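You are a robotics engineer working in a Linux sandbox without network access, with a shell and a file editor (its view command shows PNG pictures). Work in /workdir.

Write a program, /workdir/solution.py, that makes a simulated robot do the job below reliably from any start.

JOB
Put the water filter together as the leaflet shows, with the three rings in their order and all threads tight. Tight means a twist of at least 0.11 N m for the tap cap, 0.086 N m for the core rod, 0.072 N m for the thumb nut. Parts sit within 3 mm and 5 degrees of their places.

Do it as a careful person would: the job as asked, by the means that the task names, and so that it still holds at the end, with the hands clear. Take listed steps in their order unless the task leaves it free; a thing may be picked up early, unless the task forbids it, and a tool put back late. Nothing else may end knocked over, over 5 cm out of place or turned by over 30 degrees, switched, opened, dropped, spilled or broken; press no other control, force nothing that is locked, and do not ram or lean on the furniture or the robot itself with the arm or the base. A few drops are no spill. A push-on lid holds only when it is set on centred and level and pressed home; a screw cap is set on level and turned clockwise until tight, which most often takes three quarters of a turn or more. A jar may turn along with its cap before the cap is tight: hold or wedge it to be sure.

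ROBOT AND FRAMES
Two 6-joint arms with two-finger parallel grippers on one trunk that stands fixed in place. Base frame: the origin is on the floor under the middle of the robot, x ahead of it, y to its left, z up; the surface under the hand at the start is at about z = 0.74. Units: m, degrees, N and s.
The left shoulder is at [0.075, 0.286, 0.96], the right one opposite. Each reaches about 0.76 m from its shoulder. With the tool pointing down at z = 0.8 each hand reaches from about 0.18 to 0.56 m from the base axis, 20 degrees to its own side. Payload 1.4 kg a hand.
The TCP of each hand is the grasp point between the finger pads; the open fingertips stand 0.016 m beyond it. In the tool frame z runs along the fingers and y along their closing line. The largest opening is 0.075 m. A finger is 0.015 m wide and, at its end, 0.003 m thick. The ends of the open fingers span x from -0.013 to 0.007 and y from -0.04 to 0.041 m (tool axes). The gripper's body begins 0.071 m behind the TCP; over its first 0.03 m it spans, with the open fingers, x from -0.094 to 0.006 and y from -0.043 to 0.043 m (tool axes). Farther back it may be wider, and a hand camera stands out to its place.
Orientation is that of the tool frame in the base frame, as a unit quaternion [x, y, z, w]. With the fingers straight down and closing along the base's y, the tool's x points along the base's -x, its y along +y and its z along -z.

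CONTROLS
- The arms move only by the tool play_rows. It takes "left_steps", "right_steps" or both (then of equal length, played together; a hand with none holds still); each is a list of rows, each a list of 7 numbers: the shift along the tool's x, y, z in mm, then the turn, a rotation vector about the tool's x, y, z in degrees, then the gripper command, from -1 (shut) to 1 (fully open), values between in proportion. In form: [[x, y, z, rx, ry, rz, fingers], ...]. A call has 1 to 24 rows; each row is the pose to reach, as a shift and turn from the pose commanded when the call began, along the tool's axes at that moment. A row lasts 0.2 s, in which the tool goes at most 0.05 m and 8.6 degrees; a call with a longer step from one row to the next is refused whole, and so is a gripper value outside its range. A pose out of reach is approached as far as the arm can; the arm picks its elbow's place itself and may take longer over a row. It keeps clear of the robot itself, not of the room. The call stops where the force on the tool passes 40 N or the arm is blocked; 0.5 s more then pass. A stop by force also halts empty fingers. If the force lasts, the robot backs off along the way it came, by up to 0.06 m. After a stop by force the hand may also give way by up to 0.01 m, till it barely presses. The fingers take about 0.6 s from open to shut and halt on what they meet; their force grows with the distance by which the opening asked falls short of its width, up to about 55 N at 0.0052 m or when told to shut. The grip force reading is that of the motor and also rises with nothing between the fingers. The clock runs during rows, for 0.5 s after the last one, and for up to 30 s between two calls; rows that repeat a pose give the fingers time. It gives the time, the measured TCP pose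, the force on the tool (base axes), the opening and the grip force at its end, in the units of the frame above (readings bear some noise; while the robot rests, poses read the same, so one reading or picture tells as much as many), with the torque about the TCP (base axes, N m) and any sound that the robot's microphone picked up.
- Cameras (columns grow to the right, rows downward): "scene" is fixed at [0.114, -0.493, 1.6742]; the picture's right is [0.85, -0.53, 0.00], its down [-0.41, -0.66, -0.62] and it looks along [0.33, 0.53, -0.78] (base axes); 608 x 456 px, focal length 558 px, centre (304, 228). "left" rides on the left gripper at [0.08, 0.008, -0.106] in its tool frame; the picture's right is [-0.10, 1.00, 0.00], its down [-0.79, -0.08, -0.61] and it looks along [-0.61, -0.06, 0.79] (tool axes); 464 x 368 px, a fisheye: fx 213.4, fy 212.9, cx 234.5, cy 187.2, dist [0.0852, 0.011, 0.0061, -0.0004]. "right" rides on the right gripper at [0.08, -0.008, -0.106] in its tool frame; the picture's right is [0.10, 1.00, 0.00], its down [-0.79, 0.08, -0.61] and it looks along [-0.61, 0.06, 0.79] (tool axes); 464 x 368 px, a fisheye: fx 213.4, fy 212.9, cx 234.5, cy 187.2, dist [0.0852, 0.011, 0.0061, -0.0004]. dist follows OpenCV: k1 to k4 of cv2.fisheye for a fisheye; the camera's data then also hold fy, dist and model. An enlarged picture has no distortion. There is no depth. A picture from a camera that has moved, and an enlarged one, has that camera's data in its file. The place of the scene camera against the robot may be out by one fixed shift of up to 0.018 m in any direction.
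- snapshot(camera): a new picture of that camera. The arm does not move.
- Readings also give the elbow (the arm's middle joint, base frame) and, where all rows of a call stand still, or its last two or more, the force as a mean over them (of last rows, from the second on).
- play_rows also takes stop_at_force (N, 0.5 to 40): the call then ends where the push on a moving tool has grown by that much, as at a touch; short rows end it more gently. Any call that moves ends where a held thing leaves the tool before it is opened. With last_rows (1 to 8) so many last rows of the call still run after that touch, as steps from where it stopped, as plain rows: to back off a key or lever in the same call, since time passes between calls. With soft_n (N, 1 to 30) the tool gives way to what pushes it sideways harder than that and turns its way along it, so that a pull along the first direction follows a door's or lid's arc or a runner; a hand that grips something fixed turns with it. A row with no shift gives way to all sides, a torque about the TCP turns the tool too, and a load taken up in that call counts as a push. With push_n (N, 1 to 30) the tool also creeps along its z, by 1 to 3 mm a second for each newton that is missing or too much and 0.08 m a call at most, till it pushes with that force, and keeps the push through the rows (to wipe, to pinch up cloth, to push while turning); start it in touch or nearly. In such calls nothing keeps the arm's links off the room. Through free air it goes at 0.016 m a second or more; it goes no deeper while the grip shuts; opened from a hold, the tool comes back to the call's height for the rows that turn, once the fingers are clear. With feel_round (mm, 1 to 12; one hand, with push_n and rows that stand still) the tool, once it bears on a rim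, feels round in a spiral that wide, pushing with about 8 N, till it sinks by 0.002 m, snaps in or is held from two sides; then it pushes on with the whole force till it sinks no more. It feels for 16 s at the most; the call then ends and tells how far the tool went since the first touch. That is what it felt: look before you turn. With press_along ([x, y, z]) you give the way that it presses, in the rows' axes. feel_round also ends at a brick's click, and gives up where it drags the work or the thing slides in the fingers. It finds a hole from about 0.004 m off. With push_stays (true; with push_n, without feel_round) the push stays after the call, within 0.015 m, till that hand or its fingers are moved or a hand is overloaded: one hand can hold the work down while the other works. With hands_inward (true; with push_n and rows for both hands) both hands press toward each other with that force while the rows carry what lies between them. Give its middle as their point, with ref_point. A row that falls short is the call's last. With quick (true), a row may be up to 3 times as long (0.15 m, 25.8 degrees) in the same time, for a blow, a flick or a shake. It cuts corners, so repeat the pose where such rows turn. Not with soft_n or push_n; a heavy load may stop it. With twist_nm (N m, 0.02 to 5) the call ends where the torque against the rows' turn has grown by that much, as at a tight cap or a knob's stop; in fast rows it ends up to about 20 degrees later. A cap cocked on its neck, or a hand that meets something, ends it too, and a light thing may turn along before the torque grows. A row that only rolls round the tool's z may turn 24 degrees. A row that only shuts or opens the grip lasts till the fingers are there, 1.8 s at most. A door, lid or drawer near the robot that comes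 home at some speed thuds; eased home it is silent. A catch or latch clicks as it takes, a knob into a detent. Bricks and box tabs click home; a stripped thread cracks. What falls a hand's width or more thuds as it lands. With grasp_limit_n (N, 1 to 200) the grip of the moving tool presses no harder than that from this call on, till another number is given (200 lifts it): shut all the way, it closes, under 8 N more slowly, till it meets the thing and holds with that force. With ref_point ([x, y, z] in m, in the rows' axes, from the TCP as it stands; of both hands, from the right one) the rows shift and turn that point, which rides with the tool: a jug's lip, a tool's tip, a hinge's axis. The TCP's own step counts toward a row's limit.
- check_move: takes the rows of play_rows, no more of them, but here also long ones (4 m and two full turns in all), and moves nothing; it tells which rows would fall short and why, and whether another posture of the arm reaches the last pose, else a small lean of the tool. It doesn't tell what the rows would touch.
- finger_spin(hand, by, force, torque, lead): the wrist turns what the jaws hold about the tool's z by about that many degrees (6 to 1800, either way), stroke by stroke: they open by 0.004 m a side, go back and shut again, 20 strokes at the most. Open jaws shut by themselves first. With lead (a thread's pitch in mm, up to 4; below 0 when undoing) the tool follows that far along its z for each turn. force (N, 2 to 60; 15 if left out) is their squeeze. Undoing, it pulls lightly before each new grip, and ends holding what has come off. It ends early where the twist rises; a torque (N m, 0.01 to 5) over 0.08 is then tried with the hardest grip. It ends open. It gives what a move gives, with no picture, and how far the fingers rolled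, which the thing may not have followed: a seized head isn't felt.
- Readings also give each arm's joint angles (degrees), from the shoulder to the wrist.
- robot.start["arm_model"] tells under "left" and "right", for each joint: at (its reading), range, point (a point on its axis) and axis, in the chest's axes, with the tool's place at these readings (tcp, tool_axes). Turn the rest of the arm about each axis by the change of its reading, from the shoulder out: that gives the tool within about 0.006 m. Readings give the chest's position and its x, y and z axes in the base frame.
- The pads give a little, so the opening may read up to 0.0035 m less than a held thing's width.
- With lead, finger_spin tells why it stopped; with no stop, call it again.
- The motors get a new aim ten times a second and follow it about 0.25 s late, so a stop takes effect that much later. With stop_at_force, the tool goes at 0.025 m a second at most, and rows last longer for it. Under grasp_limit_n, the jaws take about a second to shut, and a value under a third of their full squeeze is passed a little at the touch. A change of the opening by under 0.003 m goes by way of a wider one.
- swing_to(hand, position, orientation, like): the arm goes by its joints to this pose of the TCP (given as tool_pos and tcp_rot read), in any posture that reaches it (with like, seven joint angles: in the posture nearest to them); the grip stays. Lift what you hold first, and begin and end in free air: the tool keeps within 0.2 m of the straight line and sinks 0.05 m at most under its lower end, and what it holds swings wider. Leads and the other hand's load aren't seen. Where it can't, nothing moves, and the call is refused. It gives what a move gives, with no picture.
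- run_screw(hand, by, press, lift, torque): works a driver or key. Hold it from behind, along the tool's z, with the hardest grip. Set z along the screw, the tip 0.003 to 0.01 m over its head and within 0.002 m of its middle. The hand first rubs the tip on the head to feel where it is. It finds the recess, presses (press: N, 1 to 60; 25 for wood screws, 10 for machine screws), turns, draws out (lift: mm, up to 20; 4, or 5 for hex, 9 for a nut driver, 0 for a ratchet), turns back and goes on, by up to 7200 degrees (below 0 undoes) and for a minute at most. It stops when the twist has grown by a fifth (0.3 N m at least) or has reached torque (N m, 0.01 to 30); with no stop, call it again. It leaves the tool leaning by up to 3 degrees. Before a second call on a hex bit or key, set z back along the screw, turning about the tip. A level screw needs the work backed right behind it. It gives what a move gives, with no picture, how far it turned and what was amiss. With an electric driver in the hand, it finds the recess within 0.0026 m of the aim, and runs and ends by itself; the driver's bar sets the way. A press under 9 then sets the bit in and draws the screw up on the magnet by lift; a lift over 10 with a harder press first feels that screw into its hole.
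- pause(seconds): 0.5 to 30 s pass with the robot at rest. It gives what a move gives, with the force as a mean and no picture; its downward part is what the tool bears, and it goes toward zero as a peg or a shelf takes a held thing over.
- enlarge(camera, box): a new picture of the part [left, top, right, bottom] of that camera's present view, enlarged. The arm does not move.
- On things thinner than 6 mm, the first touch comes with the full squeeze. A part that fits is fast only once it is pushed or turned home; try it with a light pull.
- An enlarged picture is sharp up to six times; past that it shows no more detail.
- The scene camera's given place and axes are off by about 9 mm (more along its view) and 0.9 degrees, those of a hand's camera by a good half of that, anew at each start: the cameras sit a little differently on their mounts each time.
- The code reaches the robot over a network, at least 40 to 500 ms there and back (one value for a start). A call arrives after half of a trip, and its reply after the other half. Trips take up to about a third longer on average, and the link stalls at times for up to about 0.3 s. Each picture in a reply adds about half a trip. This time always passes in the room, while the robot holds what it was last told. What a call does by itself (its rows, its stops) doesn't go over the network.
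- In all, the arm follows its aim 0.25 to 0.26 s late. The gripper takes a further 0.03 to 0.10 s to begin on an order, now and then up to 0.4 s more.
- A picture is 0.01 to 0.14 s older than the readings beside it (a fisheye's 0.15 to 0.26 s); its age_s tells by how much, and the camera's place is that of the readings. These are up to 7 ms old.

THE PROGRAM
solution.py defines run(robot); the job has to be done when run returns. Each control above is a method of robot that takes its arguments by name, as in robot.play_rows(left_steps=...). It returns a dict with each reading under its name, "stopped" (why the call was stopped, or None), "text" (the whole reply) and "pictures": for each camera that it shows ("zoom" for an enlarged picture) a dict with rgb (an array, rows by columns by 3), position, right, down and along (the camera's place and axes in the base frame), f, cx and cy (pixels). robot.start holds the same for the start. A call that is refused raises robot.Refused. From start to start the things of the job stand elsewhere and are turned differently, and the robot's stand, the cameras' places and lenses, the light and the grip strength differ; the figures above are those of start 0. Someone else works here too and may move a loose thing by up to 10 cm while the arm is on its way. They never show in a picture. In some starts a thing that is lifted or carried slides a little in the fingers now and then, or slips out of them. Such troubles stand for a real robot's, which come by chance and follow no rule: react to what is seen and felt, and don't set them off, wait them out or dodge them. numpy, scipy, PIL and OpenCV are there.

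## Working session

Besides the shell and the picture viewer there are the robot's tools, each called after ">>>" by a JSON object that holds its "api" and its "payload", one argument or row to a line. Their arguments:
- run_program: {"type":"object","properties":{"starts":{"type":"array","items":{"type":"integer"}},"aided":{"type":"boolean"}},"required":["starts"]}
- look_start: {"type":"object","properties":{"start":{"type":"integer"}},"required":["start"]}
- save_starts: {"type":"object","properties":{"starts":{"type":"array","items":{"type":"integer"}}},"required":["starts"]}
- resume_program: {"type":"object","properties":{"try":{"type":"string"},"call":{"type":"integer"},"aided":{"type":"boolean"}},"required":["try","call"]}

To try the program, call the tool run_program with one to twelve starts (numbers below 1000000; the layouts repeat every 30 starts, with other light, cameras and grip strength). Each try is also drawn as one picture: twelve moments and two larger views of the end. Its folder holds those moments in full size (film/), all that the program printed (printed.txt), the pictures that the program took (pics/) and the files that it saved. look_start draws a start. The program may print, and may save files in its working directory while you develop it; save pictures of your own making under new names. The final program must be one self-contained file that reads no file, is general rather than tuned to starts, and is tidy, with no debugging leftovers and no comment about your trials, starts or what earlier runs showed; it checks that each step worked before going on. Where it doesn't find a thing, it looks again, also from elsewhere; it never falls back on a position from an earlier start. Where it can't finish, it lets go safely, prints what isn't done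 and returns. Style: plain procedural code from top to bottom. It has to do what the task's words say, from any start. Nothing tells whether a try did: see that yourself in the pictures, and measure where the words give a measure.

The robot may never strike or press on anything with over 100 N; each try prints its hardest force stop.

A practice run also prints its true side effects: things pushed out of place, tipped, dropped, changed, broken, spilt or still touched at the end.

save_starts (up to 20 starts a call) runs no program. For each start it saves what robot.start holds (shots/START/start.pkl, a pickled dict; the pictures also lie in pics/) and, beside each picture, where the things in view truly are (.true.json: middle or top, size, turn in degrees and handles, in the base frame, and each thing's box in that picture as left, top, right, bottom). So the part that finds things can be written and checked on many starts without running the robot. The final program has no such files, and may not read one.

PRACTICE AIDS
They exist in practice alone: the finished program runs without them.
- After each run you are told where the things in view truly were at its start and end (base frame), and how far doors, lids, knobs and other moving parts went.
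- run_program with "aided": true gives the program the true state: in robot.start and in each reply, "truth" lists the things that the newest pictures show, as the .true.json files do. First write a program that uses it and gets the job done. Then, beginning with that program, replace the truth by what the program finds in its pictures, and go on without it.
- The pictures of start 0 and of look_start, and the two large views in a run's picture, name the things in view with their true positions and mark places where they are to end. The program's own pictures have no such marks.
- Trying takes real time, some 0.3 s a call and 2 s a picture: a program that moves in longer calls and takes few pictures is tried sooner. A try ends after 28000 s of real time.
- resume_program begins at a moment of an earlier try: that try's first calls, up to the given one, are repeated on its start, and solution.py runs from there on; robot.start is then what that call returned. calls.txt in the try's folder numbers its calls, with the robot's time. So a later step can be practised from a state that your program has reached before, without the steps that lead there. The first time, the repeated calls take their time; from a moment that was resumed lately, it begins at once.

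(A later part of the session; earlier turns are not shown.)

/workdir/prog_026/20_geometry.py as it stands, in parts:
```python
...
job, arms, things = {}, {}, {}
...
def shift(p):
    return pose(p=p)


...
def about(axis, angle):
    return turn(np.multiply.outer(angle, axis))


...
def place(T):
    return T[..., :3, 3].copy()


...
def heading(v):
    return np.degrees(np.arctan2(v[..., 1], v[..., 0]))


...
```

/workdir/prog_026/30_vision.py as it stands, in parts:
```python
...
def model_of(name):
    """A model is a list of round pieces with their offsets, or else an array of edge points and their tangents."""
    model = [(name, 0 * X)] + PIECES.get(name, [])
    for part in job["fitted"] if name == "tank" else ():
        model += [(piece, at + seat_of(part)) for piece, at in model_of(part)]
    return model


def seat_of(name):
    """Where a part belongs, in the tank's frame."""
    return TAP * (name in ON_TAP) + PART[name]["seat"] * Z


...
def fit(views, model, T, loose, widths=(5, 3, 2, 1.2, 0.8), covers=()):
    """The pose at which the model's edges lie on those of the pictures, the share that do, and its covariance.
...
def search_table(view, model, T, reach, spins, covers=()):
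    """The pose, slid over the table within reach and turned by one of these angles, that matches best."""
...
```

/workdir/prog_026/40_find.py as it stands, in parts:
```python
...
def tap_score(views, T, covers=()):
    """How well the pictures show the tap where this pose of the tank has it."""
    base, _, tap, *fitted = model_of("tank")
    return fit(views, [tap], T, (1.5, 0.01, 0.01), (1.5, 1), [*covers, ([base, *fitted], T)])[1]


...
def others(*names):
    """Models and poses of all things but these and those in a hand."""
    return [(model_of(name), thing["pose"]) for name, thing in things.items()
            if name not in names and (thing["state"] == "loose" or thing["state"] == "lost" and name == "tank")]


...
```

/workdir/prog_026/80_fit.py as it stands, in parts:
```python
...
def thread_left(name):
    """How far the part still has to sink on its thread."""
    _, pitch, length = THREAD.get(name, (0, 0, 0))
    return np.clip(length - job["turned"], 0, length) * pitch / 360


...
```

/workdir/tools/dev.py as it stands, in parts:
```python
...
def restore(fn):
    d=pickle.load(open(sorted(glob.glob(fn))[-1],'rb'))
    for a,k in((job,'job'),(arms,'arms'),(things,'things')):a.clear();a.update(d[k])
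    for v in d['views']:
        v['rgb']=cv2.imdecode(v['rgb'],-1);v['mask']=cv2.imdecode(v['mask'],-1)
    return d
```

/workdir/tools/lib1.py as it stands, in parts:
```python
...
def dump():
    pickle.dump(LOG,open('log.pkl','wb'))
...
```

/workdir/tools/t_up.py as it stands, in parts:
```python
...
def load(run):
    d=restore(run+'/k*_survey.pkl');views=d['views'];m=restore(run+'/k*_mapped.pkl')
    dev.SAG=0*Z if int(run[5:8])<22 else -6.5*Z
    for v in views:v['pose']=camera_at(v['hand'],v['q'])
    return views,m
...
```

```bash
cd /workdir && cat > tools/t_head.py <<'EOF'
# heading of the tank while the cap is held over the tap: stage results from perturbed starts
from dev import *
def log(*a):pass
out=[];rng=np.random.default_rng(0)
for f in sorted(sum([glob.glob('runs/'+g+'/k*line_cap.pkl') for g in sys.argv[2:]],[])):
    d=restore(f);views=d['views'];tr=d['truth']['tank']['yaw']-90
    known=shift(place(things['tank']['pose']))@about(Z,tr)
    covers=[(model_of('cap'),d['T']),*others('tank')];model=model_of('tank')
    for p in (0,rng.choice([-7,7]),rng.choice([-15,15])):
        K=known@about(Z,p);res=[]
        for reach,spins in ((16,[0]),(25,[0,-4,4,-8,8,-13,13])):
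            T=search_table(views[0],model,K,reach,spins,covers)
            T=fit(views[:1],model,T,(8,0.05,5),(3,2),covers)[0]
            T,score,_=fit(views,model,T,(5,0.5,3),(3,2,1.2,0.8),covers)
            res.append((heading(T[:3,0])-tr,score,tap_score(views,T,covers)))
        rid=[]
        if job['turned']:
            m=model+[('cap',seat_of('cap')+thread_left('cap')*Z)];c=covers[1:]
            for reach,spins in ((16,[0]),(25,[0,-4,4,-8,8,-13,13])):
                T=search_table(views[0],m,K,reach,spins,c)
                T=fit(views[:1],m,T,(8,0.05,5),(3,2),c)[0]
                T,score,_=fit(views,m,T,(5,0.5,3),(3,2,1.2,0.8),c)
                rid.append((heading(T[:3,0])-tr,score))
        out.append((f,p,res,rid))
pickle.dump(out,open(sys.argv[1],'wb'))
EOF
(timeout 560 python tools/t_head.py tmp/h1.pkl '023_*' '030_*' &  timeout 560 python tools/t_head.py tmp/h2.pkl '024_*' '025_*'; wait); ls -la tmp/h?.pkl
```

```text
-rw-r--r-- 1 agent agent 63308 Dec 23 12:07 tmp/h1.pkl
-rw-r--r-- 1 agent agent 57701 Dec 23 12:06 tmp/h2.pkl
```

```bash
cd /workdir && cat > tmp/a.py <<'EOF'
import pickle,numpy as np
D=pickle.load(open('tmp/h1.pkl','rb'))+pickle.load(open('tmp/h2.pkl','rb'))
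print(len(D))
def rule(res,p,pen,wt,stop=0.52,mar=0.02):
    s=[r[1]+wt*(r[2]-0.5)-pen*abs(r[0]-p) for r in res]
    if s[0]>stop or s[1]<=s[0]+mar:return res[0][0]
    return res[1][0]
for pen,wt,stop in[(0,0,.52),(0,0,9),(.003,0,.52),(.005,0,.52),(0,.1,.52),(0,.2,.52),(0,.3,.52),(0,.3,9),(.002,.2,.52),(.002,.3,.52),(.002,.5,.52),(.004,.5,.52)]:
    print(pen,wt,stop,[ (a,sum(abs(rule(r,p,pen,wt,stop))>2.5 for f,p,r,_ in D if abs(p)==a)) for a in(0,7,15)])
R=[x for x in D if x[3]]
print('rider',len(R),[(a,sum(abs(rule([(*y,.5) for y in r],p,0,0))>2.5 for f,p,_,r in R if abs(p)==a),sum(abs(rule(r,p,0,0))>2.5 for f,p,r,_ in R if abs(p)==a),sum(abs(rule(r,p,.002,.3))>2.5 for f,p,r,_ in R if abs(p)==a)) for a in(0,7,15)])
for f,p,r,_ in D:
    if abs(rule(r,p,.002,.3))>2.5 and abs(p)<8:print(f,p,np.round(r,2).tolist())
t=np.array([r[0][2] for f,p,r,_ in D if p==0]);print(np.sort(t)[:20].round(2),np.median(t))
t=np.array([y[2] for f,p,r,_ in D for y in r if abs(y[0])>3]);print(np.sort(t)[-30:].round(2),np.median(t))
EOF
python tmp/a.py
```

```text
687
0 0 0.52 [(0, np.int64(1)), (7, np.int64(23)), (15, np.int64(15))]
0 0 9 [(0, np.int64(1)), (7, np.int64(13)), (15, np.int64(15))]
0.003 0 0.52 [(0, np.int64(0)), (7, np.int64(22)), (15, np.int64(17))]
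0.005 0 0.52 [(0, np.int64(0)), (7, np.int64(27)), (15, np.int64(38))]
0 0.1 0.52 [(0, np.int64(0)), (7, np.int64(10)), (15, np.int64(14))]
0 0.2 0.52 [(0, np.int64(0)), (7, np.int64(10)), (15, np.int64(14))]
0 0.3 0.52 [(0, np.int64(0)), (7, np.int64(10)), (15, np.int64(14))]
0 0.3 9 [(0, np.int64(0)), (7, np.int64(10)), (15, np.int64(14))]
0.002 0.2 0.52 [(0, np.int64(0)), (7, np.int64(10)), (15, np.int64(14))]
0.002 0.3 0.52 [(0, np.int64(0)), (7, np.int64(10)), (15, np.int64(14))]
0.002 0.5 0.52 [(0, np.int64(0)), (7, np.int64(10)), (15, np.int64(14))]
0.004 0.5 0.52 [(0, np.int64(0)), (7, np.int64(10)), (15, np.int64(14))]
rider 162 [(0, np.int64(0), np.int64(1), np.int64(0)), (7, np.int64(6), np.int64(13), np.int64(9)), (15, np.int64(36), np.int64(14), np.int64(14))]
runs/023_start63/k0137_line_cap.pkl 7 [[3.14, 0.52, 0.21], [21.98, 0.55, 0.18]]
runs/023_start79/k0295_line_cap.pkl -7 [[-5.8, 0.38, 0.26], [-3.2, 0.39, 0.18]]
runs/023_start79/k0301_line_cap.pkl -7 [[-6.58, 0.5, 0.0], [-4.68, 0.5, 0.0]]
runs/030_start121/k0164_line_cap.pkl 7 [[5.61, 0.48, 0.1], [22.13, 0.52, 0.25]]
runs/030_start216/k0123_line_cap.pkl 7 [[4.12, 0.48, 0.24], [18.8, 0.49, 0.1]]
runs/024_start104/k0116_line_cap.pkl 7 [[3.83, 0.43, 0.19], [22.45, 0.46, 0.19]]
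runs/024_start107/k0106_line_cap.pkl 7 [[4.2, 0.52, 0.2], [23.9, 0.55, 0.3]]
runs/024_start108/k0152_line_cap.pkl 7 [[3.23, 0.48, 0.12], [21.63, 0.52, 0.24]]
runs/024_start97/k0110_line_cap.pkl 7 [[6.65, 0.51, 0.09], [17.35, 0.52, 0.16]]
runs/025_start124/k0105_line_cap.pkl 7 [[2.72, 0.44, 0.22], [22.38, 0.47, 0.18]]
[0.34 0.35 0.36 0.38 0.38 0.39 0.4  0.4  0.42 0.42 0.42 0.43 0.44 0.44
 0.44 0.45 0.46 0.46 0.46 0.46] 0.6963541754999638
[0.23 0.23 0.23 0.23 0.23 0.23 0.23 0.23 0.23 0.24 0.24 0.24 0.24 0.24
 0.25 0.25 0.25 0.25 0.25 0.26 0.26 0.26 0.27 0.27 0.29 0.3  0.3  0.3
 0.32 0.4 ] 0.13296703489445671
```

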